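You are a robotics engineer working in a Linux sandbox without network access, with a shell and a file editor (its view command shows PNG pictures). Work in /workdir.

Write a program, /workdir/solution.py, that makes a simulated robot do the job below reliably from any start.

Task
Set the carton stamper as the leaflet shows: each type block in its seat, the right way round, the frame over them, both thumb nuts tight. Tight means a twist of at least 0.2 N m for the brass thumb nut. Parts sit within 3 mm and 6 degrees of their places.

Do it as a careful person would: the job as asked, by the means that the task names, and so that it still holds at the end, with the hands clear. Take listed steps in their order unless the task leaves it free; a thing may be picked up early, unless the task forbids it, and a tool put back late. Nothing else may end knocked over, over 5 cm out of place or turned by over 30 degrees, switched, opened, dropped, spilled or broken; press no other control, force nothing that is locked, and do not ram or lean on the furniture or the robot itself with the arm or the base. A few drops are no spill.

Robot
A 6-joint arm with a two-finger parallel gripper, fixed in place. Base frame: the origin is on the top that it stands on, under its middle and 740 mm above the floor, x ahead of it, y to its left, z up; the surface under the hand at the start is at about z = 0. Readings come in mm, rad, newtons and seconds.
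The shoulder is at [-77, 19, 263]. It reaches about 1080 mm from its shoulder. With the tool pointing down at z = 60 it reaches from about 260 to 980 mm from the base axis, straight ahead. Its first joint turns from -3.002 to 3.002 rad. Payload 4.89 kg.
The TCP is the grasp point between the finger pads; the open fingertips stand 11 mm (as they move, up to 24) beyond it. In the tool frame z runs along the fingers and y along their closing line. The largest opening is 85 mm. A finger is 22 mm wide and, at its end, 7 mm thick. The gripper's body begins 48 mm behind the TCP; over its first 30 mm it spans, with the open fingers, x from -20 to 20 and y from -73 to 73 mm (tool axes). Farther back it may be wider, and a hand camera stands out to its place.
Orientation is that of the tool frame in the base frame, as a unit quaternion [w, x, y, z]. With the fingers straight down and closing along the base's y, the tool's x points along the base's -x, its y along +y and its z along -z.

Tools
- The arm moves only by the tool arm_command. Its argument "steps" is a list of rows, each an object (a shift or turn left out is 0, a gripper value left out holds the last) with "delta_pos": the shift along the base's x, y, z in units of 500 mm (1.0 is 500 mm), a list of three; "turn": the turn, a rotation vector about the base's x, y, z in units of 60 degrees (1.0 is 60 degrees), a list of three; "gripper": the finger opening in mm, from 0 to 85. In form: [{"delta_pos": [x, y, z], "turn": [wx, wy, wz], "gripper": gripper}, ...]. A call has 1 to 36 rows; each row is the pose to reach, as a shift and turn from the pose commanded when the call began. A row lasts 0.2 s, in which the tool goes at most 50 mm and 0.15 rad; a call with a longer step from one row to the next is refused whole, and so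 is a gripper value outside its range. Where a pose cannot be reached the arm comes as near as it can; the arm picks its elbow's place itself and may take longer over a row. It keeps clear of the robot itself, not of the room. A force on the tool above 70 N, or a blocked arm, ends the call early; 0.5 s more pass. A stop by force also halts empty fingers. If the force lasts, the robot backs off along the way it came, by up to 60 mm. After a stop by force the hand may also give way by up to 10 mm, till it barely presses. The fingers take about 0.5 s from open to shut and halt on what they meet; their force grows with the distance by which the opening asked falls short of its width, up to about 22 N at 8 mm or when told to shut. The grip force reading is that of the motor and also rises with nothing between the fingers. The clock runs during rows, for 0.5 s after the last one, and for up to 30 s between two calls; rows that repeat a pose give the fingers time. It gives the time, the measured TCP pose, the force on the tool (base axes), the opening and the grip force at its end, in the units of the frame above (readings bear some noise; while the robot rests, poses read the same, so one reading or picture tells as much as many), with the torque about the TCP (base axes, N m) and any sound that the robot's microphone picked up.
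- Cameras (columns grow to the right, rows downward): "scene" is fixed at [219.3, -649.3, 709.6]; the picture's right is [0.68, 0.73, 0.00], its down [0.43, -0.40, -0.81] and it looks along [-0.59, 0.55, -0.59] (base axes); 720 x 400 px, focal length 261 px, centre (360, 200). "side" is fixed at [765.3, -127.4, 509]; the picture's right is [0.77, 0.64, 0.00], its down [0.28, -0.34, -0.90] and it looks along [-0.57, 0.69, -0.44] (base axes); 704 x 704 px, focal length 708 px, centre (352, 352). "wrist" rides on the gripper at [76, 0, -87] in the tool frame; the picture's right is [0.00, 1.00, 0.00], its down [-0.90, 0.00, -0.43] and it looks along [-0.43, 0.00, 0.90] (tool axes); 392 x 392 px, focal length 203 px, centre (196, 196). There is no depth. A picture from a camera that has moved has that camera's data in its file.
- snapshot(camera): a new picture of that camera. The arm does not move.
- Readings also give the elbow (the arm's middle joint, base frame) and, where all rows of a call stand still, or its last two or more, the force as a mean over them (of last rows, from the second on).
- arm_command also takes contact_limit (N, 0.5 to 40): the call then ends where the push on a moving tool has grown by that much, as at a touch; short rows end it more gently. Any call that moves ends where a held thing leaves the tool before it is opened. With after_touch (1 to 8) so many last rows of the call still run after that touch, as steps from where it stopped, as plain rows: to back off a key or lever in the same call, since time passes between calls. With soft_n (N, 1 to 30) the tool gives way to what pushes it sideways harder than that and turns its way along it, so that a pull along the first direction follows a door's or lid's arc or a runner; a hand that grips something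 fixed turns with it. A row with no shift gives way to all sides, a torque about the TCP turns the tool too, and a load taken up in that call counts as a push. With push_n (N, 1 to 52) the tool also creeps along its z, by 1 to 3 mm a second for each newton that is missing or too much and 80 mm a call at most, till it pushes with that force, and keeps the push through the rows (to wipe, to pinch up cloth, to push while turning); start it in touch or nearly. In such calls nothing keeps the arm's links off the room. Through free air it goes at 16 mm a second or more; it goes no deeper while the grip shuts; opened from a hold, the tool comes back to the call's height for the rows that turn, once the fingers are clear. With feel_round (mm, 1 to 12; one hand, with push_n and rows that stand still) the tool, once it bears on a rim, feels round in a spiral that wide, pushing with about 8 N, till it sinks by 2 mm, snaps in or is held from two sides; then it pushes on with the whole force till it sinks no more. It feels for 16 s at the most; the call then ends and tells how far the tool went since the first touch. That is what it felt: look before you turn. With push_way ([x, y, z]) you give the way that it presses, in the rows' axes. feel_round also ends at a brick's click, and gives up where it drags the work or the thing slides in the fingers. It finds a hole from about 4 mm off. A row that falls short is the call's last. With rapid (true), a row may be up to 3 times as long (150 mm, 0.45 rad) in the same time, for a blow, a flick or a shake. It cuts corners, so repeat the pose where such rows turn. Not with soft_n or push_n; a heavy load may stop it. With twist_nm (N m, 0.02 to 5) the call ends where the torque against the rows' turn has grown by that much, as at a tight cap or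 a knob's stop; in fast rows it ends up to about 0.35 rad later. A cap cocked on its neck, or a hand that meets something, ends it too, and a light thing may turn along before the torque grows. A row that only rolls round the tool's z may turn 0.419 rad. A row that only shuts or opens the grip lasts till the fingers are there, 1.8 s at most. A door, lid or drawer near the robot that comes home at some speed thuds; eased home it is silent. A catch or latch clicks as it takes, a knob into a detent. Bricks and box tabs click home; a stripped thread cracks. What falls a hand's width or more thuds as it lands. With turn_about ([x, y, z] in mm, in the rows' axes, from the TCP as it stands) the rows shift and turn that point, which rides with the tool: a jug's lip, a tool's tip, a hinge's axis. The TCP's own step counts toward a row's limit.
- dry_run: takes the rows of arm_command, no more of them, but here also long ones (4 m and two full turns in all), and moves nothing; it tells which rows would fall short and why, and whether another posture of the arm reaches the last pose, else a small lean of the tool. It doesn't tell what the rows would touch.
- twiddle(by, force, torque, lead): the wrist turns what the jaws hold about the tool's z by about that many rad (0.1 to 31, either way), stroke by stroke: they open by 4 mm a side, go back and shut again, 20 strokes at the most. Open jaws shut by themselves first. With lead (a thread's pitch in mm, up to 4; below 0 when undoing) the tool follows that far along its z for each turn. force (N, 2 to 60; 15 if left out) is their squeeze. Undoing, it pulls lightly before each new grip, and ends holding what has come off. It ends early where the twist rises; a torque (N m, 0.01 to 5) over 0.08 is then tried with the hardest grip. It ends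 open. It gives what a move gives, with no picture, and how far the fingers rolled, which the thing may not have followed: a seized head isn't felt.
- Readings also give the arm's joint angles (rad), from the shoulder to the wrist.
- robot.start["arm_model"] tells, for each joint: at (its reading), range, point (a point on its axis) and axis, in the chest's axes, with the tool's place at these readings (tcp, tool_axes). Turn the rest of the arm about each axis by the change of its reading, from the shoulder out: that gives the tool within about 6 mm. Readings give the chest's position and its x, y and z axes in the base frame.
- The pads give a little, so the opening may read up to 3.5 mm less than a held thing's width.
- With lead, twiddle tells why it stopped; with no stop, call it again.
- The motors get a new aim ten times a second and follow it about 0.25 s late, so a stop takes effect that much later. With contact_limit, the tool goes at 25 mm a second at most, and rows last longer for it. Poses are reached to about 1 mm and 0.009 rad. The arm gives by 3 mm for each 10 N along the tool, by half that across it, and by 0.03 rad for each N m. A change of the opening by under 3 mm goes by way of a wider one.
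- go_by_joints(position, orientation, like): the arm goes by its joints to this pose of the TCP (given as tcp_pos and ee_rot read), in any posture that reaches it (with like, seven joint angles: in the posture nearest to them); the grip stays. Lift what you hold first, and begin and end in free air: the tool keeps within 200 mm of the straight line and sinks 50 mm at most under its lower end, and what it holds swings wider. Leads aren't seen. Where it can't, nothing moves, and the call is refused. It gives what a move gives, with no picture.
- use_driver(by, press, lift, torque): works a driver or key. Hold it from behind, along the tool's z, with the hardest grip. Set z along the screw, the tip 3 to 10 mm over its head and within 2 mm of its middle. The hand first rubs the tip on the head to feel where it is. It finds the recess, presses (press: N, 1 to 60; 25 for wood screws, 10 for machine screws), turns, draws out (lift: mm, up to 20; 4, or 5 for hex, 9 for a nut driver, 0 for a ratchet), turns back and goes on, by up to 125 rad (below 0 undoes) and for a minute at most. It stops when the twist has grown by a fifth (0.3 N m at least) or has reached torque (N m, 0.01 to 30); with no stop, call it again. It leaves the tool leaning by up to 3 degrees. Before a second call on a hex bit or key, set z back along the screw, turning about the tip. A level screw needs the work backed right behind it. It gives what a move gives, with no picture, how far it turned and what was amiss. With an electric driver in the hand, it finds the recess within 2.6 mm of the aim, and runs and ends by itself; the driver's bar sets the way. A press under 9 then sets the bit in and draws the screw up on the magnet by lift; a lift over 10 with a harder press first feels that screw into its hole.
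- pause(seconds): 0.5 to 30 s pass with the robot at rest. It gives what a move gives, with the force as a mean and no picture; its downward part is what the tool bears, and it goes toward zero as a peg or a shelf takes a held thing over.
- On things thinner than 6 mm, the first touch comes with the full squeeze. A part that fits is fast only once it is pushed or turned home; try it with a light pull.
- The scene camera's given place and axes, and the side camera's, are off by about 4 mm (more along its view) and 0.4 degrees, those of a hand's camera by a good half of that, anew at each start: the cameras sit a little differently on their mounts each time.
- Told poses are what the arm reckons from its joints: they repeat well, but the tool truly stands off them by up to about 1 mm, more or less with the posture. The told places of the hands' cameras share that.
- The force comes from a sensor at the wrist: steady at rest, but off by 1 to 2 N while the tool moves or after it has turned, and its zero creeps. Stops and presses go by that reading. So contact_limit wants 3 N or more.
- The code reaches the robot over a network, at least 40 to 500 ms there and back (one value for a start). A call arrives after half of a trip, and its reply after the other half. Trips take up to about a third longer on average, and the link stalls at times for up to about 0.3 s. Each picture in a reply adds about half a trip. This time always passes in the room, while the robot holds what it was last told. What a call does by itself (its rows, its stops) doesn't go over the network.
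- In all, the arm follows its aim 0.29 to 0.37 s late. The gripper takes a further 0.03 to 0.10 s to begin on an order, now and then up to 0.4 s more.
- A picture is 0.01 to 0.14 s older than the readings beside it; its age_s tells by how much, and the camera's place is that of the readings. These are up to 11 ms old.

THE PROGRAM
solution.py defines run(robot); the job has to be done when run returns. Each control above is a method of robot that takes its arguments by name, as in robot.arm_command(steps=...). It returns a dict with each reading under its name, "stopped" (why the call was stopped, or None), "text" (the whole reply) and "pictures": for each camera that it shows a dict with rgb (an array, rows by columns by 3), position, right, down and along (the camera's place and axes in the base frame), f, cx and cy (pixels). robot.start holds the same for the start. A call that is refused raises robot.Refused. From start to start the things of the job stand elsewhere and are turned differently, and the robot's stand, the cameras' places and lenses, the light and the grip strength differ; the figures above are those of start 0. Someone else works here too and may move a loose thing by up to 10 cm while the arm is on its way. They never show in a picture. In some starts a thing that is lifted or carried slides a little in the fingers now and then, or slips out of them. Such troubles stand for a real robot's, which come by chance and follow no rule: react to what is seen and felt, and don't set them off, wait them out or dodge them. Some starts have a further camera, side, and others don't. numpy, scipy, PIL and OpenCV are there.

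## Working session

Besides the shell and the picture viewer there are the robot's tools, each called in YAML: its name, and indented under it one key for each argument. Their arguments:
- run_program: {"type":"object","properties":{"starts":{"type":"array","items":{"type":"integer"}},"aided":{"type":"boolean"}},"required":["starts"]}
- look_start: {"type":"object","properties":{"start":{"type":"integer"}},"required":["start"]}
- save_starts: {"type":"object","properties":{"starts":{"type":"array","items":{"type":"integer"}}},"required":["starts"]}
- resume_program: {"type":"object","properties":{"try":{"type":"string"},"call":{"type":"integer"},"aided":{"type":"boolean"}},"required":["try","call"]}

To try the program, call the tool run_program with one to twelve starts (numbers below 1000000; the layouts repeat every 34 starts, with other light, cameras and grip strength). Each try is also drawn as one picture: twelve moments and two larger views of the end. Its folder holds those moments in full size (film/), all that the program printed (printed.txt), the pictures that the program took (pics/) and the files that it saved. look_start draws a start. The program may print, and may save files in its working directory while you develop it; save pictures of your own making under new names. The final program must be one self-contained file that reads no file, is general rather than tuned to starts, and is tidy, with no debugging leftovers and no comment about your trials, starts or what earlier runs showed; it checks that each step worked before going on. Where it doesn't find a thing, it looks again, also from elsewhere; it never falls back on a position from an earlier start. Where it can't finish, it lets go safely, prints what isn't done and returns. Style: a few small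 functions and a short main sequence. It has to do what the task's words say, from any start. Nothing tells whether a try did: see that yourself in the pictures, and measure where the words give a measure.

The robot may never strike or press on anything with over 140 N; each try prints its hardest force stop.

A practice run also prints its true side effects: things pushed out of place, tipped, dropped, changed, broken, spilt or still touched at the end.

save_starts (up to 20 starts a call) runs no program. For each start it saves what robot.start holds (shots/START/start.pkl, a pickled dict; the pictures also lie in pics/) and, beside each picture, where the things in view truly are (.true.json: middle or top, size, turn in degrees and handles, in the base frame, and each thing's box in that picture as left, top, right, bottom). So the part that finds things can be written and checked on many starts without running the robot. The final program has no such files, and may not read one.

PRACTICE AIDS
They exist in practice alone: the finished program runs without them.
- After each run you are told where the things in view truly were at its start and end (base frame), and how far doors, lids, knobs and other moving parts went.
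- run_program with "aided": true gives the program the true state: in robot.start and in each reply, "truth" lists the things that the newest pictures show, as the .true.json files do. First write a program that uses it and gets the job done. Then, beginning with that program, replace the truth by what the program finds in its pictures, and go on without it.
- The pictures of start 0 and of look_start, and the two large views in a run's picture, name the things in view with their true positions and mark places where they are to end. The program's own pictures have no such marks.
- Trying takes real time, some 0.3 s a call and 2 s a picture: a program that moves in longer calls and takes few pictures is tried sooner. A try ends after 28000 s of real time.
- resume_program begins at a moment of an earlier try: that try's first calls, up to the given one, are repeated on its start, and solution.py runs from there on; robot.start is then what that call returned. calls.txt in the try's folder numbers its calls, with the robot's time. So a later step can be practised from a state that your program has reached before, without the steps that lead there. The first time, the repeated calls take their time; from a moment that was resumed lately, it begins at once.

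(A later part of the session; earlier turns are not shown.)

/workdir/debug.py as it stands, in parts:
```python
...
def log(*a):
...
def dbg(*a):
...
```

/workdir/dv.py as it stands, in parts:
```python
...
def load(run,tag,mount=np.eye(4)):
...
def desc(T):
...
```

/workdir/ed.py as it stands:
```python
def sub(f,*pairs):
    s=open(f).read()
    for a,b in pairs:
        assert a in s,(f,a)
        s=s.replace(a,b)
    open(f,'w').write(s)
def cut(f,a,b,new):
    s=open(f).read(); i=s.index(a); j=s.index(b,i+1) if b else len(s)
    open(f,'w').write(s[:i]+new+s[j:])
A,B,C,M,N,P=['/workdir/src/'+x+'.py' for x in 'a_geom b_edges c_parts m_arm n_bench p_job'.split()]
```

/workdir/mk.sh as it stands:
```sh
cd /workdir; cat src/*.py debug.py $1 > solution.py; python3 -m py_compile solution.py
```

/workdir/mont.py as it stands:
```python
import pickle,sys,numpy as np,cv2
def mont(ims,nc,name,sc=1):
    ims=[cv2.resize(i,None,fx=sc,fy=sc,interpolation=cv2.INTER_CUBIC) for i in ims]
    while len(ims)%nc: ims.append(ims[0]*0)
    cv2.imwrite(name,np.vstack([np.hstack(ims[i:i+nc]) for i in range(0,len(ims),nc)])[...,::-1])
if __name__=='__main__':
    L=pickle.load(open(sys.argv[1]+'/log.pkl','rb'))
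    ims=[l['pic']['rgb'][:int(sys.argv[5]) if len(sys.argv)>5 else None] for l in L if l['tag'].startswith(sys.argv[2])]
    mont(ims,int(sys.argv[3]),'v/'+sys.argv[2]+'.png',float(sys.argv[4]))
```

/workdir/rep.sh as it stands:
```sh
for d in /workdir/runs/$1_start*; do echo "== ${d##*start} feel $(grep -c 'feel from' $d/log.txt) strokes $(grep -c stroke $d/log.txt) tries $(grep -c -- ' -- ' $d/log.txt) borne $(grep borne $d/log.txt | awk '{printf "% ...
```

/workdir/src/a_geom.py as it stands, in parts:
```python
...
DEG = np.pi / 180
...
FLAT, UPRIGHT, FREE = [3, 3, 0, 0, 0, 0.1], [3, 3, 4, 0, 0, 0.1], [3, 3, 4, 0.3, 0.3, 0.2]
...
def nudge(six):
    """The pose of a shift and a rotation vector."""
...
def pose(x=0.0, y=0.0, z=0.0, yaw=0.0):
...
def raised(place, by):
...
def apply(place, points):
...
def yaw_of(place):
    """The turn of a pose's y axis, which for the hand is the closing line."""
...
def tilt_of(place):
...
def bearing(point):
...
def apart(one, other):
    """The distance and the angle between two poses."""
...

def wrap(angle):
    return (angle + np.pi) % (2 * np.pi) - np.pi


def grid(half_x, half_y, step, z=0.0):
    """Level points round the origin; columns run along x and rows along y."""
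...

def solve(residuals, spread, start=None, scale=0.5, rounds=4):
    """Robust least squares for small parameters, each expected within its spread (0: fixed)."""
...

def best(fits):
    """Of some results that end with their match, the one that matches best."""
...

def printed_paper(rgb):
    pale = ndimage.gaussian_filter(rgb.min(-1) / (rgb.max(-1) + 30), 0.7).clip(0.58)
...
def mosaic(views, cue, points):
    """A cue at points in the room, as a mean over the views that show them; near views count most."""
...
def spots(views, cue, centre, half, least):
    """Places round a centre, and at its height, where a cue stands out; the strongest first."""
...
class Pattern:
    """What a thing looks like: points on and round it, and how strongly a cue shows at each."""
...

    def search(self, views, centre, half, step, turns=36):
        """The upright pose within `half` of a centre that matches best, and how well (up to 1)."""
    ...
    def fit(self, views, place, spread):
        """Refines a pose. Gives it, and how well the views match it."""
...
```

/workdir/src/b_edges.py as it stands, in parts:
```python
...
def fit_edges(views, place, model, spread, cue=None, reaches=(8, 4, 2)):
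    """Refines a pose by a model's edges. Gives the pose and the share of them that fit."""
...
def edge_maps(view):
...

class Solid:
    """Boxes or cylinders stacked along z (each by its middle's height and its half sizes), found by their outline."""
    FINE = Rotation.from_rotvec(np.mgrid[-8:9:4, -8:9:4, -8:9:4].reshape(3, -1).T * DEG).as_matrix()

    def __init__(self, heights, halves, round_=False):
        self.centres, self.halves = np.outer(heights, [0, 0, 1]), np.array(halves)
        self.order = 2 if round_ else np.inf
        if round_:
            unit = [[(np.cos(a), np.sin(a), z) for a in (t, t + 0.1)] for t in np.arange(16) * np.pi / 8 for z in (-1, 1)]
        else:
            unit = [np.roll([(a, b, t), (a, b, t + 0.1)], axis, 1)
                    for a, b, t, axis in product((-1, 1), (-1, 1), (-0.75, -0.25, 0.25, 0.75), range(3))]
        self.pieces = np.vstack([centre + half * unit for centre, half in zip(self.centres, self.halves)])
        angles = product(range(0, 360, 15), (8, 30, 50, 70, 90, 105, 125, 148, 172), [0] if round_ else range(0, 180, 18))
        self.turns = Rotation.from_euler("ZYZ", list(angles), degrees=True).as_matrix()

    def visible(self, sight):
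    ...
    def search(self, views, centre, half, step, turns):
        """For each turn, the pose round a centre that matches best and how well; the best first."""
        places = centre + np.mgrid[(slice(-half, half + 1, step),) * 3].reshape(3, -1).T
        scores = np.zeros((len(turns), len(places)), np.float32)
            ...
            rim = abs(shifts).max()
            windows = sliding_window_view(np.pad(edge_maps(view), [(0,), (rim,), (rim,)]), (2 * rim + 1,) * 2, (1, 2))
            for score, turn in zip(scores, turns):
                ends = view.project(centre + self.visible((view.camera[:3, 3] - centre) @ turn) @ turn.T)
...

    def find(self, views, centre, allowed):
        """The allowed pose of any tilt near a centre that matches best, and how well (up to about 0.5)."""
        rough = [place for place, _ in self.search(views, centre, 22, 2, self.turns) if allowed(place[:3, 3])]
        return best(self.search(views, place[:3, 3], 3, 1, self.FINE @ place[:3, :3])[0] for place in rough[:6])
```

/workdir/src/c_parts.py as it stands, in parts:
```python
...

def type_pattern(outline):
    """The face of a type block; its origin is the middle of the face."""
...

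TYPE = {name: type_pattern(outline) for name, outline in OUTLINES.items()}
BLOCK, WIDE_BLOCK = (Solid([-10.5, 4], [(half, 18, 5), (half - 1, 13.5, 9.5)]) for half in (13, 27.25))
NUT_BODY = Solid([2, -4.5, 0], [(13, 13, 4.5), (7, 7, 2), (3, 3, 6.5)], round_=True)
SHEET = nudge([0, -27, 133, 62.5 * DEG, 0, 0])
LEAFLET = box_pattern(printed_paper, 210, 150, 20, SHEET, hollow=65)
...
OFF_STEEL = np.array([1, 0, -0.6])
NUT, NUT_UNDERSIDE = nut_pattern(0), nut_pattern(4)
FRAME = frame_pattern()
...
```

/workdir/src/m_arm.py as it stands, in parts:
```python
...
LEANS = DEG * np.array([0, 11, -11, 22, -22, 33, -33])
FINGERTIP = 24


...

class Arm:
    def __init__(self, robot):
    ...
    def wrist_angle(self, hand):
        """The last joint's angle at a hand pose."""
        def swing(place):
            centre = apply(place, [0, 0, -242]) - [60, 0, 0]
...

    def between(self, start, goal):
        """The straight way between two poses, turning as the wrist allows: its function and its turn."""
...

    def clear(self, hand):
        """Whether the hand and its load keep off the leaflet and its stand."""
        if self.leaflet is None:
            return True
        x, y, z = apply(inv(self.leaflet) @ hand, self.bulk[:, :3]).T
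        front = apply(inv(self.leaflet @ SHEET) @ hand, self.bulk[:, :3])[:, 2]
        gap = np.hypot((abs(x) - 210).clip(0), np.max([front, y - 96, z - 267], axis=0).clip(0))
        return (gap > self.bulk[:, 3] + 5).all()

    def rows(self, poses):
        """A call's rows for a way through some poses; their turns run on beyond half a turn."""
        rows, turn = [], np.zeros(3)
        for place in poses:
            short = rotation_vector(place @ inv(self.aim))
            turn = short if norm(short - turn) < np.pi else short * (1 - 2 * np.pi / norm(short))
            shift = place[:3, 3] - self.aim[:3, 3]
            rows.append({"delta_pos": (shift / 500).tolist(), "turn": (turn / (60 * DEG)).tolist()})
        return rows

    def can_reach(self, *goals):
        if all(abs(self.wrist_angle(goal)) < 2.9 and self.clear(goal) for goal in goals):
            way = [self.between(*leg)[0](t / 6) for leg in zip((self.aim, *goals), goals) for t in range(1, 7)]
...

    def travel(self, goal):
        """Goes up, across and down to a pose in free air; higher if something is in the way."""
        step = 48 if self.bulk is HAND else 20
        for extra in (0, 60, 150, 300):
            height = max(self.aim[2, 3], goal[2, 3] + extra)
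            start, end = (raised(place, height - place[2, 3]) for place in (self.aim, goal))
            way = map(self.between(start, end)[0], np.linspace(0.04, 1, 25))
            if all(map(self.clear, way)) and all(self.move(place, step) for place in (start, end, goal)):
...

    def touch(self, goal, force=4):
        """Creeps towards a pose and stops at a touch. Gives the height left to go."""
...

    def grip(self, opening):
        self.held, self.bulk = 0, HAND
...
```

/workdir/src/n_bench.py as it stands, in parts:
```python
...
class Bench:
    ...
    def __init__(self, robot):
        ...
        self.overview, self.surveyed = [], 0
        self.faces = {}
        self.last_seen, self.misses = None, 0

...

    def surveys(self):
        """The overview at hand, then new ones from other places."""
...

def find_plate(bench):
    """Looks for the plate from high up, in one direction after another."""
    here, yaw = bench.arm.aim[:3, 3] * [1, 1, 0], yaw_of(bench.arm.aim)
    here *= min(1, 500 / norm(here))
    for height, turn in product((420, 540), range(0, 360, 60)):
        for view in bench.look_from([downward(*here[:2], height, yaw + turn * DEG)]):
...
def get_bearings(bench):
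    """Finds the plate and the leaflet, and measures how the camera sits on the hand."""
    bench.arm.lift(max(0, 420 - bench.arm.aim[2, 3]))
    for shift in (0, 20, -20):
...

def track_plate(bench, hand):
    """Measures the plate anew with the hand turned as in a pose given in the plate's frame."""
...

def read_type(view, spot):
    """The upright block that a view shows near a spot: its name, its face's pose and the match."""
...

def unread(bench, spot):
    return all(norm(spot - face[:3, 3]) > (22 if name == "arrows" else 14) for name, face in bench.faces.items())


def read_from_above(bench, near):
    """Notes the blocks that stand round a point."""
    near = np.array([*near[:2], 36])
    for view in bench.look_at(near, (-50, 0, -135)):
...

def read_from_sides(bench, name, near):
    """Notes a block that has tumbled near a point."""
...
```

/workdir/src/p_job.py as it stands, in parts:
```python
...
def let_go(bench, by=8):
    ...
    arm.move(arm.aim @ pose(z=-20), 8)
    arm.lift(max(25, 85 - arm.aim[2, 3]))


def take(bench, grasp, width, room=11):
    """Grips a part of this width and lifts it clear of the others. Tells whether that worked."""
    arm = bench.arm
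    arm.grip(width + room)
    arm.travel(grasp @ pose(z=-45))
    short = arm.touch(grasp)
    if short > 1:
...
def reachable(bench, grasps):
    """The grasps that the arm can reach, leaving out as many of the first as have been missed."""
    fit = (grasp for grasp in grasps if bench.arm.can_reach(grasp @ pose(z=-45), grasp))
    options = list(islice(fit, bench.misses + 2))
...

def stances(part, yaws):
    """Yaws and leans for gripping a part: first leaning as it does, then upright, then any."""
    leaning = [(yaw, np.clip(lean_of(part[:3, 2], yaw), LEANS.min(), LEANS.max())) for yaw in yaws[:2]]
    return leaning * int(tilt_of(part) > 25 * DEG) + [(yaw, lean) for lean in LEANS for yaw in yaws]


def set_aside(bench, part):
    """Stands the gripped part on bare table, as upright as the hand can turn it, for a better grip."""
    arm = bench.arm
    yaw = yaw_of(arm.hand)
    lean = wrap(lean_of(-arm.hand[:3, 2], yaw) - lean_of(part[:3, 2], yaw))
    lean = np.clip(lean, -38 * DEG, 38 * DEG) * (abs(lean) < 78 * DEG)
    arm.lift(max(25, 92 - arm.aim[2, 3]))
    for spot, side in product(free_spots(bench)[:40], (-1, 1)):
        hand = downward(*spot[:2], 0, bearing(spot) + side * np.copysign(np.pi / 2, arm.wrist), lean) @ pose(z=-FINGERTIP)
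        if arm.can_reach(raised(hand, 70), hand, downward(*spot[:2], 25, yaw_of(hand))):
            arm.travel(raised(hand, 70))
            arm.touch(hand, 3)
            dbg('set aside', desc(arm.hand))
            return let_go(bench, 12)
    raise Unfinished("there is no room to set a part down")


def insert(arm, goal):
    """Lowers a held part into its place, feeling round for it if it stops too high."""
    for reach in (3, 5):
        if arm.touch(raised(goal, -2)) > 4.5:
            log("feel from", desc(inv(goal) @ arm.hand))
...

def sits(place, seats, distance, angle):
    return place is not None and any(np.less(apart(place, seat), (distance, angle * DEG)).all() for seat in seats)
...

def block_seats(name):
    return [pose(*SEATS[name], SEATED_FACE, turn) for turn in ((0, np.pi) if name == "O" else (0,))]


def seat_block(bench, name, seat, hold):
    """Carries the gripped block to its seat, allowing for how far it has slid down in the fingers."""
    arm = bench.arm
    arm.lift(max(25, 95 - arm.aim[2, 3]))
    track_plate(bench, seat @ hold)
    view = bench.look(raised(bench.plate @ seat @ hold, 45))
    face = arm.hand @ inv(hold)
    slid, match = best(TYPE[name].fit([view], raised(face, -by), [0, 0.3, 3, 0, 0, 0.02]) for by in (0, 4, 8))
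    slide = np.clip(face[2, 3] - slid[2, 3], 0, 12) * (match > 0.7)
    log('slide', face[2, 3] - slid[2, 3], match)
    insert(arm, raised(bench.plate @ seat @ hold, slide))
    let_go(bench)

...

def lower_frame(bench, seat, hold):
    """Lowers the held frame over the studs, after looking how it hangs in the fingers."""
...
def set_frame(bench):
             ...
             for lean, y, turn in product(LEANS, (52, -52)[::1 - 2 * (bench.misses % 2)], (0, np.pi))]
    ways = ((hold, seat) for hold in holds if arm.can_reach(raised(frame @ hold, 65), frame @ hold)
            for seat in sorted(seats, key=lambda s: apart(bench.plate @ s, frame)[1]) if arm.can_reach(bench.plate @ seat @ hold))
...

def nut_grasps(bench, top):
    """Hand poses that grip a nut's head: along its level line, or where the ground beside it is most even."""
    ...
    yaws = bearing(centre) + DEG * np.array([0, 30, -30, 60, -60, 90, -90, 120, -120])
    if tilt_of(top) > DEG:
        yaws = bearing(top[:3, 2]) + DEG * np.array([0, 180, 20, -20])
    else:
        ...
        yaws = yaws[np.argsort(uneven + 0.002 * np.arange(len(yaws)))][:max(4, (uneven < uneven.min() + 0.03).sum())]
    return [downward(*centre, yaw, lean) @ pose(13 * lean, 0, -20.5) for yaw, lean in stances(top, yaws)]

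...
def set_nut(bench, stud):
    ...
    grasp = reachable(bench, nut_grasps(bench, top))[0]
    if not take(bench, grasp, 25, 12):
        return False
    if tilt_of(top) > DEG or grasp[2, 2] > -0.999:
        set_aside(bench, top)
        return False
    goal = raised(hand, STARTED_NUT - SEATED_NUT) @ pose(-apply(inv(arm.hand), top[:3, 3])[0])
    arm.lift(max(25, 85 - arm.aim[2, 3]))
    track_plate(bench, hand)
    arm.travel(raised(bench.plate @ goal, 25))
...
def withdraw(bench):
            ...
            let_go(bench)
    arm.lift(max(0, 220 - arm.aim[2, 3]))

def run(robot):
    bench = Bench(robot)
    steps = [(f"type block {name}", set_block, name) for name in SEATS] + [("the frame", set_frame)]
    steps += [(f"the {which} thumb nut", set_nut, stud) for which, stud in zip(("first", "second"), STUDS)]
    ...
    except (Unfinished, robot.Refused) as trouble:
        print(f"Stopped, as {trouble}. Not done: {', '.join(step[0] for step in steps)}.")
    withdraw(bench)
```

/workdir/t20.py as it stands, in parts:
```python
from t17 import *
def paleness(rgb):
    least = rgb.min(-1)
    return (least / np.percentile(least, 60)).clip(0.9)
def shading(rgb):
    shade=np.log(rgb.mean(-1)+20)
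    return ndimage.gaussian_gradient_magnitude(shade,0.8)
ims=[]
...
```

```bash
cd /workdir && python3 - <<'E'
from ed import *
cut(B,"class Solid:","    def search(",'''class Solid:
    """Boxes stacked along z, each by its middle's height and its half sizes; found by their outline."""

    def __init__(self, heights, halves):
        self.centres, self.halves = np.outer(heights, [0, 0, 1]), np.array(halves)
        unit = [np.roll([(a, b, t), (a, b, t + 0.1)], axis, 1)
                for a, b, t, axis in product((-1, 1), (-1, 1), (-0.75, -0.25, 0.25, 0.75), range(3))]
        self.pieces = np.vstack([centre + half * unit for centre, half in zip(self.centres, self.halves)])

    def visible(self, sight):
        """The pieces of the edges that the solid itself does not hide from a direction."""
        rays = self.pieces[:, :1] + np.outer([1, 4, 9, 16], sight / norm(sight))
        outside = (abs(rays[:, :, None] - self.centres) > self.halves - 0.01).any(-1)
        return self.pieces[outside.all((1, 2))]

''')
cut(B,"    def find(",None,'''    def find(self, views, centre, allowed):
        """The allowed pose of any tilt near a centre that matches best, and how well (up to about 0.5)."""
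        angles = product(range(0, 360, 15), (8, 30, 50, 70, 90, 105, 125, 148, 172), range(0, 180, 18))
        coarse = Rotation.from_euler("ZYZ", list(angles), degrees=True).as_matrix()
        fine = Rotation.from_rotvec(cube(8, 4) * DEG).as_matrix()
        rough = [place for place, _ in self.search(views, centre, 22, 2, coarse) if allowed(place)]
        return best(self.search(views, place[:3, 3], 3, 1, fine @ place[:3, :3])[0] for place in rough[:6])


''')
sub(B,("centre + np.mgrid[(slice(-half, half + 1, step),) * 3].reshape(3, -1).T","centre + cube(half, step)"),
 ("""            windows = sliding_window_view(np.pad(edge_maps(view), [(0,), (rim,), (rim,)]), (2 * rim + 1,) * 2, (1, 2))
""","""            maps = np.pad(edge_maps(view), [(0,), (rim,), (rim,)])
            windows = sliding_window_view(maps, (2 * rim + 1, 2 * rim + 1), axis=(1, 2))
"""))
sub(A,("def solve(",'''def cube(half, step):
    return np.array(list(product(range(-half, half + 1, step), repeat=3)))


def solve('''))
sub(C,("NUT_BODY = Solid([2, -4.5, 0], [(13, 13, 4.5), (7, 7, 2), (3, 3, 6.5)], round_=True)\n",""),
("NUT, NUT_UNDERSIDE = nut_pattern(0), nut_pattern(4)","NUT, NUT_UNDERSIDE, NUT_ON_EDGE = nut_pattern(0), nut_pattern(4), nut_profile()"),
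("TYPE = {",'''def nut_profile():
    """A thumb nut on its edge, cut at its middle; its top faces +x."""
    points = grid(13, 17, 0.8)
    x, y = points[..., 0], abs(points[..., 1])
    depth = np.maximum(np.minimum(4.5 - abs(x), 13 - y), np.minimum(6.5 - abs(x + 2), 7 - y))
    return Pattern(brass, points, np.clip(depth, -0.75, 0.75), 0.03)


TYPE = {'''))
sub(M,("FINGERTIP = 24\n",'''LEAN_RANGE = DEG * np.array([-30, 55])  # within it the camera and the wrist stay above the other parts
FINGERTIP = 24

# Heights of the hand at which a held part clears the other parts, and the fingers clear the label printer.
CARRY, OVERHEAD = 92, 165
'''),
("class Arm:",'''def posture(hand):
    """The first joint's angle at a hand pose, and how far the elbow then stands behind the shoulder."""
    shoulder, upper_arm, forearm, wrist_aside, wrist_ahead = (60, 0, 263), 425, 392, 134, 100
    x, y, up = apply(hand, [0, 0, -242]) - shoulder
    out = np.sqrt(max(x * x + y * y - wrist_aside ** 2, 0))
    span = max(np.hypot(out - wrist_ahead, up), 1)
    bend = np.arccos(min((span ** 2 + upper_arm ** 2 - forearm ** 2) / (2 * upper_arm * span), 1))
    pitch = np.arctan2(up, out - wrist_ahead) + bend
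    return np.arctan2(y, x) - np.arctan2(wrist_aside, out), -upper_arm * np.cos(pitch)


class Arm:
    """The robot with its last readings; `aim` is the pose last commanded, `held` the width of what it holds."""
'''))
cut(M,"        def swing(place):","    def between(",'''        swing = posture(hand)[0] - posture(self.hand)[0]
        return wrap(self.wrist + swing - yaw_of(hand) + yaw_of(self.hand))

''')
cut(M,"    def clear(","    def rows(",'''    def clear(self, hand):
        """Whether the hand and its load keep off the leaflet, and they and the elbow off the wall behind it."""
        if posture(hand)[1] > 215:
            return False
        if self.leaflet is None:
            return True
        x, y, z = apply(inv(self.leaflet) @ hand, self.bulk[:, :3]).T
        front = apply(inv(self.leaflet @ SHEET) @ hand, self.bulk[:, :3])[:, 2]
        gap = np.hypot((abs(x) - 210).clip(0), np.maximum(front, z - 267).clip(0))
        return (np.minimum(gap, 100 - y) > self.bulk[:, 3] + 5).all()

    def route(self, goal):
        """The corners of a clear way to a pose: up, across and down, higher if need be. None if there is none."""
        lowest = min(OVERHEAD, max(self.aim[2, 3], goal[2, 3]))
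        for height in (lowest, lowest + 60, lowest + 150, 380):
            start, end = (raised(place, max(0, height - place[2, 3])) for place in (self.aim, goal))
            if all(map(self.clear, map(self.between(start, end)[0], np.linspace(0.04, 1, 25)))):
                return start, end, goal
        return None

''')
sub(M,("and self.clear(goal) for goal in goals):","and self.clear(goal) for goal in goals) and self.route(goals[0]):"))
cut(M,"    def travel(","    def touch(",'''    def travel(self, goal):
        """Goes to a pose in free air; slowly with a bulky load."""
        corners = self.route(goal)
        if not (corners and all(self.move(corner, 48 if self.bulk is HAND else 20) for corner in corners)):
            raise Unfinished("the arm's way is blocked")

''')
sub(M,('''    def grip(''','''    def rise_to(self, height):
        return self.lift(max(0, height - self.aim[2, 3]))

    def grip('''))

cut(N,"def track_plate(","def read_type(",'''def track_plate(bench, hand=None):
    """Measures the plate anew and gives the views; low down if a hand pose on the plate tells how to turn."""
    for _ in range(3):
        if hand is None:
            views = bench.look_at(bench.plate[:3, 3], (-45, 55, -135), (-45, -55, -135))
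        else:
            views = [bench.look(bench.plate @ downward(0, 0, CARRY, yaw_of(hand)) @ pose(15))]
        place, share = fit_edges(views, bench.plate, PLATE_EDGES, FLAT, OFF_STEEL) if views else (None, 0)
        log('plate', desc(inv(bench.plate) @ place), share)
        if share > 0.5:
            bench.plate = place
            return views
        dbg('plate lost')
        bench.plate, bench.overview, bench.faces = find_plate(bench), [], {}
    raise Unfinished("the stamp plate could not be measured")


def check_seats(bench):
    """Notes which blocks sit in their seats, the right way round."""
    views = track_plate(bench)
    for name in SEATS:
        seats = bench.plate @ block_seats(name)
        face, match = TYPE[name].fit(views, seats[0], UPRIGHT)
        if match > 0.5: log('check', name, desc(inv(seats[0]) @ face), match)
        if match > 0.85 and sits(face, seats, 2.7, 5):
            bench.seated.add(name)
            bench.faces[name] = face
        elif name in bench.seated:
            dbg('unseated', name)
            bench.seated.remove(name)
            bench.faces.pop(name, None)


def free_spots(bench):
    """Points of bare table with room for the fingers, the nearest to the plate first."""
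    points = bench.plate[:3, 3] + grid(330, 330, 3)
    away = norm(points - bench.plate[:3, 3], axis=-1)
    overview = bench.survey()
    colour = mosaic(overview, blueness, points)
    table = np.median(colour[(away > 125) & (away < 160)])
    bare = (abs(colour - table) < 0.13) & (mosaic(overview, bright_red, points + [0, 0, 32]) < 0.08)
    room = 3 * ndimage.distance_transform_edt(ndimage.median_filter(bare, 3))
    points, cost = points[::8, ::8], (away + 15 * (70 - room).clip(0))[::8, ::8]
    return points[cost < 700][np.argsort(cost[cost < 700])][:40]


''')
cut(N,"def unread(","def read_from_above(",'''def unread(bench, spot):
    """Whether a point is well clear of every block that has been noted."""
    return not any((abs(apply(inv(face), spot) + [0, 0, 15.5]) < block_size(name) / 2 + [6, 2, 8]).all()
                   for name, face in bench.faces.items())


''')
cut(N,"def read_from_sides(",None,'''def read_tumbled(bench, name, near):
    """Notes a block that lies near a point in any way; if its face does not tell, it is the one named."""
    views = bench.look_round(near, range(-144, 180, 72), -60, OVERHEAD, -15)
    solid = block_solid(name)

    def found(centre):
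        return solid.find(views, np.array(centre), lambda place: place[2, 3] > 9 and unread(bench, place[:3, 3]))
    middle, match = best(found([*near[:2], z]) for z in (32, 62) if len(views) > 1)
    if match > 0.25:
        middle, match = found(middle[:3, 3])
    dbg('tumbled', name, near, len(views), match, middle is not None and desc(middle))
    if match > 0.35:
        face = middle @ pose(z=15.5)
        if tilt_of(face) < 10 * DEG:
            name, face, _ = read_type(views[0], face[:3, 3])
        bench.faces[name] = face


def block_leads(bench, name):
    """Looks for blocks, a place at a time: where one was last, then at the red and the pale spots of overviews."""
    middle = bench.plate[:3, 3] + [0, 0, 34]
    last = middle if bench.last_seen is None else bench.last_seen
    if bench.last_seen is not None:
        yield read_from_above(bench, last)
        yield read_tumbled(bench, name, last)
    for overview in bench.surveys():
        for spot in spots(overview, bright_red, middle, 550, 0.04)[:14]:
            if unread(bench, spot):
                yield read_from_above(bench, spot)
        pale = spots(overview, paleness, middle, 550, 0.1)[:24]
        for spot in sorted(pale, key=lambda s: norm(s - last) + 200 * (not unread(bench, s)))[:8]:
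            yield read_tumbled(bench, name, spot)
        bench.faces = {known: face for known, face in bench.faces.items() if known in bench.seated}


def find_block(bench, name):
    """Roughly where a block's face is."""
    if name in bench.faces or any(name in bench.faces for _ in block_leads(bench, name)):
        return bench.faces.pop(name)
    raise Unfinished(f"type block {name} was not found")


def measure_block(bench, name, rough, hand):
    """A block's face from two close views over a hand pose, or None if it is not there."""
    views = bench.look_from([hand @ pose(-70, 0, -118), hand @ pose(z=-45)])
    if not views:
        return None
    face, _ = best(TYPE[name].search(views, np.array([*rough[:2, 3], z]), 14, 1.0, 24) for z in range(31, 80, 6))
    if name == "O" and apart(face, rough)[1] > np.pi / 2:
        face = face @ pose(yaw=np.pi)
    upright, upright_match = TYPE[name].fit(views, face, UPRIGHT)
    leaning, match = TYPE[name].fit(views, upright, FREE)
    log('block', name, desc(leaning), tilt_of(leaning) / DEG, match, 100 * (match - upright_match))
    if match < 0.85 or read_type(views[0], upright[:3, 3])[0] != name:
        return None
    return upright if tilt_of(leaning) < 10 * DEG else leaning


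def measure_frame(bench, near):
    """The frame's pose if it lies near a point, else None."""
    views = bench.look_at(np.array([*near[:2], 22]), (-40, 45, -150), (-40, -45, -150))
    if not views:
        return None
    level, _ = best(FRAME.search(views, np.array([*near[:2], z]), 60, 3, 120) for z in (6, 22, 36, 48))
    tilts = product((0, 0.17, -0.17, 0.35, -0.35), (0, 0.15, -0.15))
    starts = [raised(bench.plate, SEATED_FRAME)] + [level @ nudge([0, 0, 0, *tilt, 0]) for tilt in tilts]
    starts += [raised(level, z - level[2, 3]) for z in (6, 22, 48)]
    place, share = best(fit_edges(views, start, FRAME_EDGES, [4, 4, 6, 0.1, 0.1, 0.05]) for start in starts)
    log('frame', desc(level), desc(place), share)
    return place if share > 0.45 else None


def find_frame(bench):
    middle = bench.plate[:3, 3] + [0, 0, 22]
    searched = (FRAME.search(views, middle, 520, 7)[0][:3, 3] for views in bench.surveys())
    for near in chain([bench.last_seen], searched):
        if near is not None and (place := measure_frame(bench, near)) is not None:
            return place
    raise Unfinished("the clamping frame was not found")


def measure_flat_nut(views, near):
    """The pose of the top of a nut that shows its top or its underside, and the match."""
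    side = best(NUT.search(views, np.array([*near[:2], z]), 14, 1.0, 1) for z in range(8, 60, 4))[0]
    upright = NUT.fit(views, side, UPRIGHT)[0]
    tilts = [(0, 0)] + [(0.6 * np.cos(a), 0.6 * np.sin(a)) for a in np.arange(6) * 60 * DEG]
    starts = [upright @ nudge([0, 0, -4, *tilt, 0]) @ pose(z=4) for tilt in tilts]
    top, match = best(NUT.fit(views, start, FREE) for start in starts)
    underside, other_match = best(NUT_UNDERSIDE.fit(views, start, FREE) for start in starts)
    log('nut', desc(top), match, 'under', desc(underside), 100 * (other_match - match))
    if other_match > match + 0.01:
        return underside @ nudge([0, 0, -9, np.pi, 0, 0]), other_match
    return upright if tilt_of(top) < 7 * DEG else top, match


def measure_nut(bench, near, half=25):
    """The pose of a nut's top if one lies near a point, else None."""
    near = np.array([*near[:2], 25])
    above = bench.look_at(near, (-76, 0, -90))
    if not above:
        return None
    flat, flat_match = NUT.search(above, near, half, 1.0, 1)
    profile, match = NUT_ON_EDGE.search(above, near, half, 1.0)
    log('nut above', desc(flat), flat_match, desc(profile), match)
    if max(match, flat_match) < 0.6:
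        return None
    near = (profile if match > flat_match else flat)[:3, 3]
    views = bench.look_at(near, (-95, 70, -85), (-95, -70, -85), (0, 0, -75))
    if not views:
        return None
    top, flat_match = measure_flat_nut(views, near)
    if match > flat_match:
        middle = best(NUT_ON_EDGE.search(views, np.array([*near[:2], z]), 8, 1.0) for z in range(13, 60, 3))[0]
        top = pose(*middle[:3, 3], yaw_of(profile)) @ nudge([4.5, 0, 0, 0, np.pi / 2, 0])
    return top if max(match, flat_match) > 0.78 else None


def find_nut(bench, taken):
    """A nut other than those on the studs that are taken."""
    def loose(point):
        return all(norm(apply(inv(bench.plate), point)[:2] - [stud, 0]) > 15 for stud in taken)
    middle = bench.plate[:3, 3] + [0, 0, 20]
    yellow = (spot for views in bench.surveys() for spot in spots(views, yellowness, middle, 550, 0.25)[:8])
    for near in chain([bench.last_seen], filter(loose, yellow)):
        top = None if near is None else measure_nut(bench, near)
        if top is not None and loose(top[:3, 3]):
            return top
    raise Unfinished("a thumb nut was not found")


''')
cut(N,"    def surveys(","def find_plate(",'''    def survey(self):
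        """A new overview of the bench, each time from other places."""
        shift, out, height = ((0, 170, 340), (25, 230, 360), (-25, 120, 350))[self.surveyed % 3]
        turns = shift + np.array([-140, -85, -30, 30, 85, 140])
        self.overview, self.surveyed = self.look_round(self.plate[:3, 3], turns, out, height), self.surveyed + 1
        return self.overview

    def surveys(self):
        """The overview at hand, then up to three new ones."""
        return filter(None, chain([self.overview], (self.survey() for _ in range(3))))


''')
sub(N,("        self.faces = {}\n","        self.faces, self.seated = {}, set()\n"),
 ("    here *= min(1, 500 / norm(here))\n","    here *= 480 / norm(here)\n"),
 ("bench.arm.lift(max(0, 420 - bench.arm.aim[2, 3]))","bench.arm.rise_to(350)"))
sub(A,("def printed_paper(",'''def paleness(rgb):
    least = rgb.min(-1)
    return (least / np.percentile(least, 60)).clip(0.9)


def printed_paper('''),
("def wrap(",'''def sits(place, seats, distance, degrees):
    """Whether a pose is close to one of some seats."""
    return any(np.less(apart(place, seat), (distance, degrees * DEG)).all() for seat in seats)


def wrap('''))
sub(C,("BLOCK, WIDE_BLOCK = (Solid([-10.5, 4], [(half, 18, 5), (half - 1, 13.5, 9.5)]) for half in (13, 27.25))\n",""),
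("def type_pattern(",'''def block_seats(name):
    """The poses on the plate in which a block's face is the right way round."""
    return [pose(*SEATS[name], SEATED_FACE, turn) for turn in ((0, np.pi) if name == "O" else (0,))]


def block_size(name):
    """A block's size over its flange, which is 2 mm wider and 9 mm longer than its body."""
    return np.array([54.5 if name == "arrows" else 26, 36, 31])


def block_solid(name):
    half = block_size(name)[0] / 2
    return Solid([-10.5, 4], [(half, 18, 5), (half - 1, 13.5, 9.5)])


def type_pattern('''))

sub(P,("    arm.lift(max(25, 85 - arm.aim[2, 3]))\n\n\ndef take","    arm.rise_to(max(CARRY, arm.aim[2, 3] + 20))\n\n\ndef take"),
("    arm.travel(grasp @ pose(z=-45))\n","    arm.travel(run_up(grasp))\n"),
("def take(",'''def run_up(grasp):
    """Where the hand begins to feel its way to a grasp: farther off if it leans."""
    return grasp @ pose(z=-45 if grasp[2, 2] < -0.99 else -90)


def take('''),
("bench.arm.can_reach(grasp @ pose(z=-45), grasp)","bench.arm.can_reach(run_up(grasp), grasp)"),
('"""Grips a part of this width and lifts it clear of the others. Tells','"""Grips a part of this width. Tells'))
cut(P,"def stances(","def insert(",'''def stances(part, yaws):
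    """Yaws and leans for gripping a part: first leaning as it does, then upright, then any."""
    leaning = [(yaw, np.clip(lean_of(part[:3, 2], yaw), *LEAN_RANGE)) for yaw in yaws[:2]]
    leaning.sort(key=lambda stance: -stance[1])
    return (leaning if tilt_of(part) > 25 * DEG else []) + [(yaw, lean) for lean in LEANS for yaw in yaws]


def set_aside(bench, part, grasp, width):
    """Stands a part on bare table, as upright as the hand can turn it, so that it can be gripped better."""
    arm, places = bench.arm, free_spots(bench)
    yaw = yaw_of(grasp)
    lean = np.clip(wrap(lean_of(-grasp[:3, 2], yaw) - lean_of(part[:3, 2], yaw)), *LEAN_RANGE)
    if not take(bench, grasp, width, 14):
        return
    arm.rise_to(max(CARRY, arm.aim[2, 3] + 25))
    for spot, turn in product(places, np.copysign(90 * DEG, arm.wrist) * np.array([-1, 1])):
        hand = downward(*spot[:2], 0, bearing(spot) + turn, lean) @ pose(z=-FINGERTIP)
        over = raised(hand, CARRY - hand[2, 3])
        if arm.can_reach(over, hand, downward(*spot[:2], 25, yaw_of(hand))):
            arm.travel(over)
            arm.touch(hand, 3)
            dbg('set aside', desc(arm.hand), tilt_of(part) / DEG)
            return let_go(bench, 12)
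    raise Unfinished("there is no room to set a part down")


''')
cut(P,"def sits(","def lower_frame(",'''# ---------------------------------------------------------------- the type blocks

def block_grasps(face):
    """Hand poses that grip a block's body: across its height first, if that is about level."""
    sides = [axis for axis in (1, 0, 2) if abs(face[2, axis]) < 0.72]
    yaws = [bearing(face[:3, axis]) + turn for axis in sides for turn in (np.pi / 2, -np.pi / 2)]
    tip = apply(face, [0, 0, -9]) - [0, 0, 2 + 5 * face[2, 2]]
    return [downward(*tip, yaw, lean) @ pose(z=-FINGERTIP) for yaw, lean in stances(face, yaws)]


def block_width(name, hold):
    """How wide a block is between the fingers: its body, or from below its flange."""
    size = block_size(name) - (0 if hold[2, 2] > 0.4 else np.array([2, 9, 0]))
    return size[abs(hold[:3, 1]).argmax()]


def plan_block(bench, name, face):
    """How to hold a block, and the seat that this hold can bring it to; None if it must be set aside first."""
    holds = [inv(face) @ grasp for grasp in reachable(bench, block_grasps(face))]
    if tilt_of(face) < DEG:
        holds.sort(key=lambda hold: norm(apply(face @ hold, CAMERA) - bench.plate[:3, 3]))
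        for hold, seat in product(holds, block_seats(name)):
            if abs(hold[0, 0]) > 0.999 and bench.arm.can_reach(bench.plate @ seat @ hold):
                return hold, seat
    return holds[0], None


def seat_block(bench, name, seat, hold):
    """Carries the gripped block to its seat, allowing for how far it has slid down in the fingers."""
    arm = bench.arm
    arm.rise_to(max(CARRY, arm.aim[2, 3] + 25))
    track_plate(bench, seat @ hold)
    view = bench.look(raised(bench.plate @ seat @ hold, 41))
    face = arm.hand @ inv(hold)
    slid, match = best(TYPE[name].fit([view], raised(face, -by), [0, 0.3, 3, 0, 0, 0.02]) for by in (0, 4, 8))
    slide = np.clip(face[2, 3] - slid[2, 3], 0, 12) * (match > 0.7)
    log('slide', face[2, 3] - slid[2, 3], match)
    insert(arm, raised(bench.plate @ seat @ hold, slide))
    let_go(bench)
    check_seats(bench)


def fetch_block(bench, name):
    """Brings a block to its seat, or one stage nearer to that."""
    rough = face = find_block(bench, name)
    hold, seat = plan_block(bench, name, rough)
    width = block_width(name, hold)
    if tilt_of(rough) < DEG:
        bench.arm.grip(width + 11)
        face = measure_block(bench, name, rough, rough @ hold)
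    if face is None:
        dbg('block gone', name)
        bench.last_seen, bench.overview = rough[:3, 3], []
    elif sits(face, bench.plate @ block_seats(name), 2.7, 5):
        dbg('sits after all', name)
        bench.seated.add(name)
    elif apart(face, rough)[1] > 9 * DEG:
        bench.faces[name] = face
    elif seat is None:
        set_aside(bench, face, face @ hold, width)
    elif take(bench, face @ hold, width, 11):
        hold[[0, 2], 3] = (inv(face) @ bench.arm.hand @ pose(z=20))[[0, 2], 3] + [0, 20]
        seat_block(bench, name, seat, hold)


def set_block(bench, name):
    if name not in bench.seated:
        fetch_block(bench, name)
    return name in bench.seated


# ---------------------------------------------------------------- the frame

''')
sub(M,("FINGERTIP = 24\n","FINGERTIP, CAMERA = 24, (76, 0, -87)\n"))
sub(P,("@ pose(13 * lean, 0, -20.5)","@ pose(9 * np.tanh(2 * lean), 0, -20.5)"),
("def nut_grasps(","# ---------------------------------------------------------------- the thumb nuts\n\ndef nut_grasps("),
("    if tilt_of(top) > DEG:\n        yaws = bearing","    if abs(top[2, 2]) < np.cos(7 * DEG):\n        yaws = bearing"),
('''    if not take(bench, grasp, 25, 12):
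        return False
    if tilt_of(top) > DEG or grasp[2, 2] > -0.999:
        set_aside(bench, top)
        return False
''','''    if tilt_of(top) > DEG or grasp[2, 2] > -0.999:
        set_aside(bench, top, grasp, 25)
        return False
    if not take(bench, grasp, 25, 12):
        return False
'''),
("    arm.lift(max(25, 85 - arm.aim[2, 3]))\n    track","    arm.rise_to(max(CARRY, arm.aim[2, 3] + 25))\n    track"),
("    arm.lift(max(0, 220 - arm.aim[2, 3]))","    arm.rise_to(OVERHEAD)"),
("for name in SEATS] + [(\"the frame\"","for name in SEATS] * 2 + [(\"the frame\""),
("', '.join(step[0] for step in steps)","', '.join(dict.fromkeys(step[0] for step in steps))"),
("arm.can_reach(raised(frame @ hold, 65), frame @ hold)","arm.can_reach(run_up(frame @ hold), frame @ hold, raised(frame @ hold, 65))"))
E
cat > t25.py <<'E'
from dv import *
import json
for s in range(34):
    S=pickle.load(open(f'shots/{s}/start.pkl','rb')); a=Arm(type('R',(),dict(start=S)))
    seen={}
    for f in glob.glob(f'shots/{s}/pics/*.true.json'):
        j=json.load(open(f)); j=j if isinstance(j,list) else j.get('things',j)
        for t in j: seen[t['name']+str(t['centre'])]=t
    L=[t for n,t in seen.items() if 'leaflet' in n]
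    y=[round(max(apply(inv(pose(*L[0]['centre'][:2],0,L[0]['yaw']*DEG)),p)[1] for p in P)) for P in ([t['centre'] for n,t in seen.items() if 'leaflet' not in n],[a.hand[:3,3]])] if L else None
    print(s,a.hand[:3,3].round().astype(int).tolist(),[round(posture(raised(a.hand,z-a.hand[2,3]))[1]) for z in (a.hand[2,3],350)],y,S['arm_model']['point'][0][:2],end=' | ' if s%2==0 else '\n')
print(posture(downward(340,340,540,0)),posture(downward(480,0,540,0)))
E
python3 t25.py
```

```text
0 [-11, 474, 350] [20, 20] [-185, -48] [60.0, 0.0] | 1 [617, 225, 337] [-105, -102] None [60.0, 0.0]
2 [-60, 593, 348] [-107, -107] [-154, -35] [60.0, 0.0] | 3 [332, 453, 308] [-43, -30] None [60.0, 0.0]
4 [303, 372, 297] [39, 57] [-163, -394] [60.0, 0.0] | 5 [138, 632, 252] [-165, -138] [-142, -235] [60.0, 0.0]
6 [416, 400, 341] [-40, -38] None [60.0, 0.0] | 7 [276, 488, 272] [-64, -37] [-152, -348] [60.0, 0.0]
8 [237, 602, 349] [-129, -129] None [60.0, 0.0] | 9 [386, 267, 251] [42, 83] None [60.0, 0.0]
10 [-138, 362, 282] [68, 92] [-171, 75] [60.0, 0.0] | 11 [300, 466, 343] [-28, -26] [-194, -353] [60.0, 0.0]
12 [105, 638, 220] [-180, -140] [-200, -187] [60.0, 0.0] | 13 [407, 422, 281] [-71, -48] None [60.0, 0.0]
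14 [112, 637, 258] [-165, -140] [-80, -187] [60.0, 0.0] | 15 [105, 551, 348] [-56, -55] [-183, -187] [60.0, 0.0]
16 [36, 646, 255] [-172, -146] [-166, -94] [60.0, 0.0] | 17 [353, 522, 241] [-136, -100] None [60.0, 0.0]
18 [-120, 368, 350] [95, 95] [-187, 40] [60.0, 0.0] | 19 [-86, 378, 220] [39, 100] [-216, -25] [60.0, 0.0]
20 [376, 220, 271] [94, 123] None [60.0, 0.0] | 21 [437, 401, 244] [-92, -53] None [60.0, 0.0]
22 [221, 608, 330] [-134, -130] [-176, -292] [60.0, 0.0] | 23 [90, 466, 350] [33, 33] [-185, -164] [60.0, 0.0]
24 [583, 233, 348] [-75, -75] None [60.0, 0.0] | 25 [408, 422, 245] [-88, -50] None [60.0, 0.0]
26 [302, 400, 299] [15, 32] [-171, -372] [60.0, 0.0] | 27 [-17, 474, 349] [19, 19] [-169, -89] [60.0, 0.0]
28 [293, 552, 319] [-109, -102] None [60.0, 0.0] | 29 [350, 287, 343] [96, 98] None [60.0, 0.0]
30 [122, 460, 328] [29, 36] [-176, -220] [60.0, 0.0] | 31 [196, 616, 286] [-148, -132] [-177, -281] [60.0, 0.0]
32 [-34, 386, 244] [64, 109] [-176, -49] [60.0, 0.0] | 33 [-1, 457, 279] [14, 40] [-93, -193] [60.0, 0.0]
(np.float64(0.5727405347752096), np.float64(59.91324322748629)) (np.float64(-0.3247244188386513), np.float64(80.52781403495945))
```

```bash
cd /workdir && python3 - <<'E'
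from ed import *
sub(N,("    here *= 480 / norm(here)\n","    here *= min(1, 500 / norm(here))\n"),("rise_to(350)","rise_to(420)"))
E
cat > drops.py <<'E'
DROPS={'type block O':1,'type block arrows':1,'type block 2':1,'type block 5':1,'the frame':2,'the first thumb nut':1,'the second thumb nut':1}
_send,_carry=Arm.send,carry_out
CUR=[None,None]
def carry_out(bench,what,*a):
    CUR[0]=what
    if CUR[1] is None: CUR[1]=np.random.default_rng(int(abs(bench.plate[0,3])*100))
    return _carry(bench,what,*a)
def send(self,poses,grips=(),**o):
    rng=CUR[1]
    if self.held and not o and DROPS.get(CUR[0]) and len(poses)>4 and abs(poses[0][2,3]-poses[-1][2,3])<5 and rng.random()<.8:
        DROPS[CUR[0]]-=1; k=rng.integers(1,len(poses)); w=self.held; self.held=0; self.bulk=HAND
        poses=(poses+poses[-1:]*2)[:k+2]
        _send(self,poses,[0]*k+[w+8]*2); _send(self,[self.aim],[0])
        raise Slipped
    return _send(self,poses,grips,**o)
Arm.send=send
E
sh mk.sh drops.py; python3 -m pyflakes solution.py 2>&1 | head
```

```text
python3.13: No module named pyflakes
```

run_program:
  starts: [3,4]
  aided: true

```text
start 3: the program ran to its end; ended at 1178 s after 726 calls; force stops 0; side effects: none; picture: runs/023_start3/film.png
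truly, at the start (base frame, mm): steel stamp plate middle [183.0, 438.0, 19.0], turned 156.0 degrees; arrows block middle [124.0, 736.0, 21.0], turned 90.0 degrees; letter t block middle [256.0, 664.0, 21.0], turned 90.0 degrees; letter o block middle [190.0, 616.0, 21.0], turned 90.0 degrees; letter l block middle [190.0, 760.0, 21.0], turned 90.0 degrees; figure five block middle [342.0, 625.0, 16.0], turned 145.0 degrees; figure three block middle [190.0, 712.0, 21.0], turned 90.0 degrees; figure seven block middle [413.0, 749.0, 16.0], turned -154.0 degrees; figure two block middle [124.0, 616.0, 21.0], turned 90.0 degrees; figure four block middle [237.0, 708.0, 21.0], turned 5.0 degrees; silver clamping frame middle [162.0, 210.0, 27.0], turned 90.0 degrees; brass thumb nut middle [355.0, 162.0, 7.0], turned 65.0 degrees; brass thumb nut middle [272.0, 293.0, 15.0], turned -163.0 degrees; figure one block middle [190.0, 664.0, 21.0], turned 90.0 degrees; wooden type tray middle [190.0, 688.0, 6.0], turned 90.0 degrees; wooden parts board middle [200.0, 210.0, 9.0], turned 90.0 degrees
truly, at the end (base frame, mm): steel stamp plate middle [183.0, 438.0, 19.0], turned 156.0 degrees; arrows block middle [124.0, 736.0, 21.0], turned 90.0 degrees; letter t block middle [256.0, 664.0, 21.0], turned 90.0 degrees; letter o block middle [357.0, 396.0, 16.0], turned -132.0 degrees; letter l block middle [119.0, 438.0, 28.0], turned 156.0 degrees; figure five block middle [342.0, 625.0, 16.0], turned 145.0 degrees; figure three block middle [190.0, 712.0, 21.0], turned 90.0 degrees; figure seven block middle [413.0, 749.0, 16.0], turned -154.0 degrees; figure two block middle [124.0, 616.0, 21.0], turned 90.0 degrees; figure four block middle [237.0, 708.0, 21.0],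 turned 5.0 degrees; silver clamping frame middle [162.0, 210.0, 27.0], turned 90.0 degrees; brass thumb nut middle [355.0, 162.0, 7.0], turned 65.0 degrees; brass thumb nut middle [272.0, 293.0, 15.0], turned -163.0 degrees; wooden parts board middle [200.0, 210.0, 9.0], turned 90.0 degrees; figure one block middle [190.0, 664.0, 21.0], turned 90.0 degrees; wooden type tray middle [190.0, 688.0, 6.0], turned 90.0 degrees
Stopped, as type block O would not go into its place. Not done: type block O, type block T, type block arrows, type block 4, type block 2, type block 7, type block 3, type block 5, type block L, the frame, the first thumb nut, the second thumb nut.

start 4: the program ran to its end; ended at 186 s after 126 calls; force stops 0; side effects: none; picture: runs/023_start4/film.png
truly, at the start (base frame, mm): steel stamp plate middle [217.0, 452.0, 19.0], turned 94.0 degrees; arrows block middle [75.0, 805.0, 16.0], turned -137.0 degrees; letter t block middle [263.0, 670.0, 21.0], turned 82.0 degrees; letter o block middle [191.0, 632.0, 21.0], turned 82.0 degrees; letter l block middle [203.0, 780.0, 21.0], turned -174.0 degrees; figure five block middle [256.0, 622.0, 21.0], turned 82.0 degrees; figure three block middle [144.0, 749.0, 21.0], turned 8.0 degrees; figure seven block middle [276.0, 765.0, 21.0], turned 82.0 degrees; figure two block middle [67.0, 529.0, 16.0], turned 94.0 degrees; figure four block middle [270.0, 717.0, 21.0], turned 82.0 degrees; silver clamping frame middle [158.0, 195.0, 27.0], turned 88.0 degrees; brass thumb nut middle [400.0, 308.0, 7.0], turned 44.0 degrees; brass thumb nut middle [344.0, 262.0, 7.0], turned 176.0 degrees; wooden parts board middle [196.0, 194.0, 9.0], turned 88.0 degrees; figure one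 block middle [198.0, 679.0, 21.0], turned 82.0 degrees; carton stamper leaflet middle [-92.0, 402.0, 133.0], turned 92.0 degrees
truly, at the end (base frame, mm): steel stamp plate middle [217.0, 452.0, 19.0], turned 94.0 degrees; arrows block middle [75.0, 805.0, 16.0], turned -137.0 degrees; letter t block middle [263.0, 671.0, 21.0], turned 82.0 degrees; letter o block middle [193.0, 574.0, 16.0], turned -176.0 degrees; letter l block middle [187.0, 508.0, 28.0], turned 94.0 degrees; figure five block middle [256.0, 623.0, 21.0], turned 82.0 degrees; figure three block middle [144.0, 750.0, 21.0], turned 8.0 degrees; figure seven block middle [277.0, 765.0, 21.0], turned 82.0 degrees; figure two block middle [67.0, 529.0, 16.0], turned 94.0 degrees; figure four block middle [270.0, 718.0, 21.0], turned 82.0 degrees; silver clamping frame middle [158.0, 195.0, 27.0], turned 88.0 degrees; brass thumb nut middle [400.0, 308.0, 7.0], turned 44.0 degrees; brass thumb nut middle [344.0, 262.0, 7.0], turned 176.0 degrees; figure one block middle [198.0, 680.0, 21.0], turned 82.0 degrees; wooden type tray middle [201.0, 703.0, 6.0], turned 82.0 degrees; thermal printer middle [190.0, 975.0, 68.0], turned 90.0 degrees
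Stopped, as the arm's way is blocked. Not done: type block O, type block T, type block arrows, type block 4, type block 2, type block 7, type block 3, type block 5, type block L, the frame, the first thumb nut, the second thumb nut.
```

```bash
cd /workdir && sh rep.sh 023 130
```

```text
== 3 feel 0 strokes 0 tries 15 borne  left 
167s v28 !! slipped type block O [196.4 443.9 92.2] y-27.9 p0.1 r-179.9
198s v34 !! tumbled O [196.4 443.9 20. ] 5 0.36 [222.4 451.9 11. ] y153.4 p35.6 r6.1
256s v39 !! not taken 13.84 41.20
292s v45 !! tumbled O [206.63 461.62 31.44] 5 0.34 [219.6 452.6 12. ] y154.5 p-27.3 r10.7
348s v50 !! tumbled O [171.13 466.34 34. ] 5 0.49 [170.1 473.3 33. ] y3.4 p-16.9 r101.6
424s v55 !! set aside [316.5 527.3 40.2] y-33.5 p-54.8 r-179.5 101.08
492s v62 !! set aside [357.2 396.5 40.2] y138.2 p0.0 r-179.9 0.00
561s v70 !! set aside [333.1 516.6 39.4] y147.4 p0.1 r179.9 0.00
630s v78 !! set aside [357. 372.4 39.2] y136.2 p-0.2 r-179.8 0.00
694s v85 !! set aside [333.2 516.4 39.8] y147.0 p0.2 r179.7 0.00
764s v93 !! set aside [357.1 396.2 40.2] y137.9 p-0.2 r-179.9 0.00
834s v101 !! set aside [333.3 517.1 38.9] y147.2 p0.0 r179.7 0.00
898s v108 !! set aside [357.2 395.9 39.6] y138.2 p0.2 r-179.6 0.00
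968s v116 !! set aside [333. 516.8 39. ] y147.1 p-0.1 r179.8 0.00
1038s v124 !! set aside [357.4 372. 39.1] y136.4 p-0.1 r-179.9 0.00
1102s v131 !! set aside [332.3 516.2 39.4] y146.8 p0.0 r179.7 0.00
1171s v139 !! set aside [357.5 396.9 38.8] y138.4 p-0.0 r-179.7 0.00
== 4 feel 1 strokes 0 tries 3 borne  left 
183s v30 !! slipped type block O [190.6 632.1 92.2] y-93.9 p-0.2 r-180.0
```

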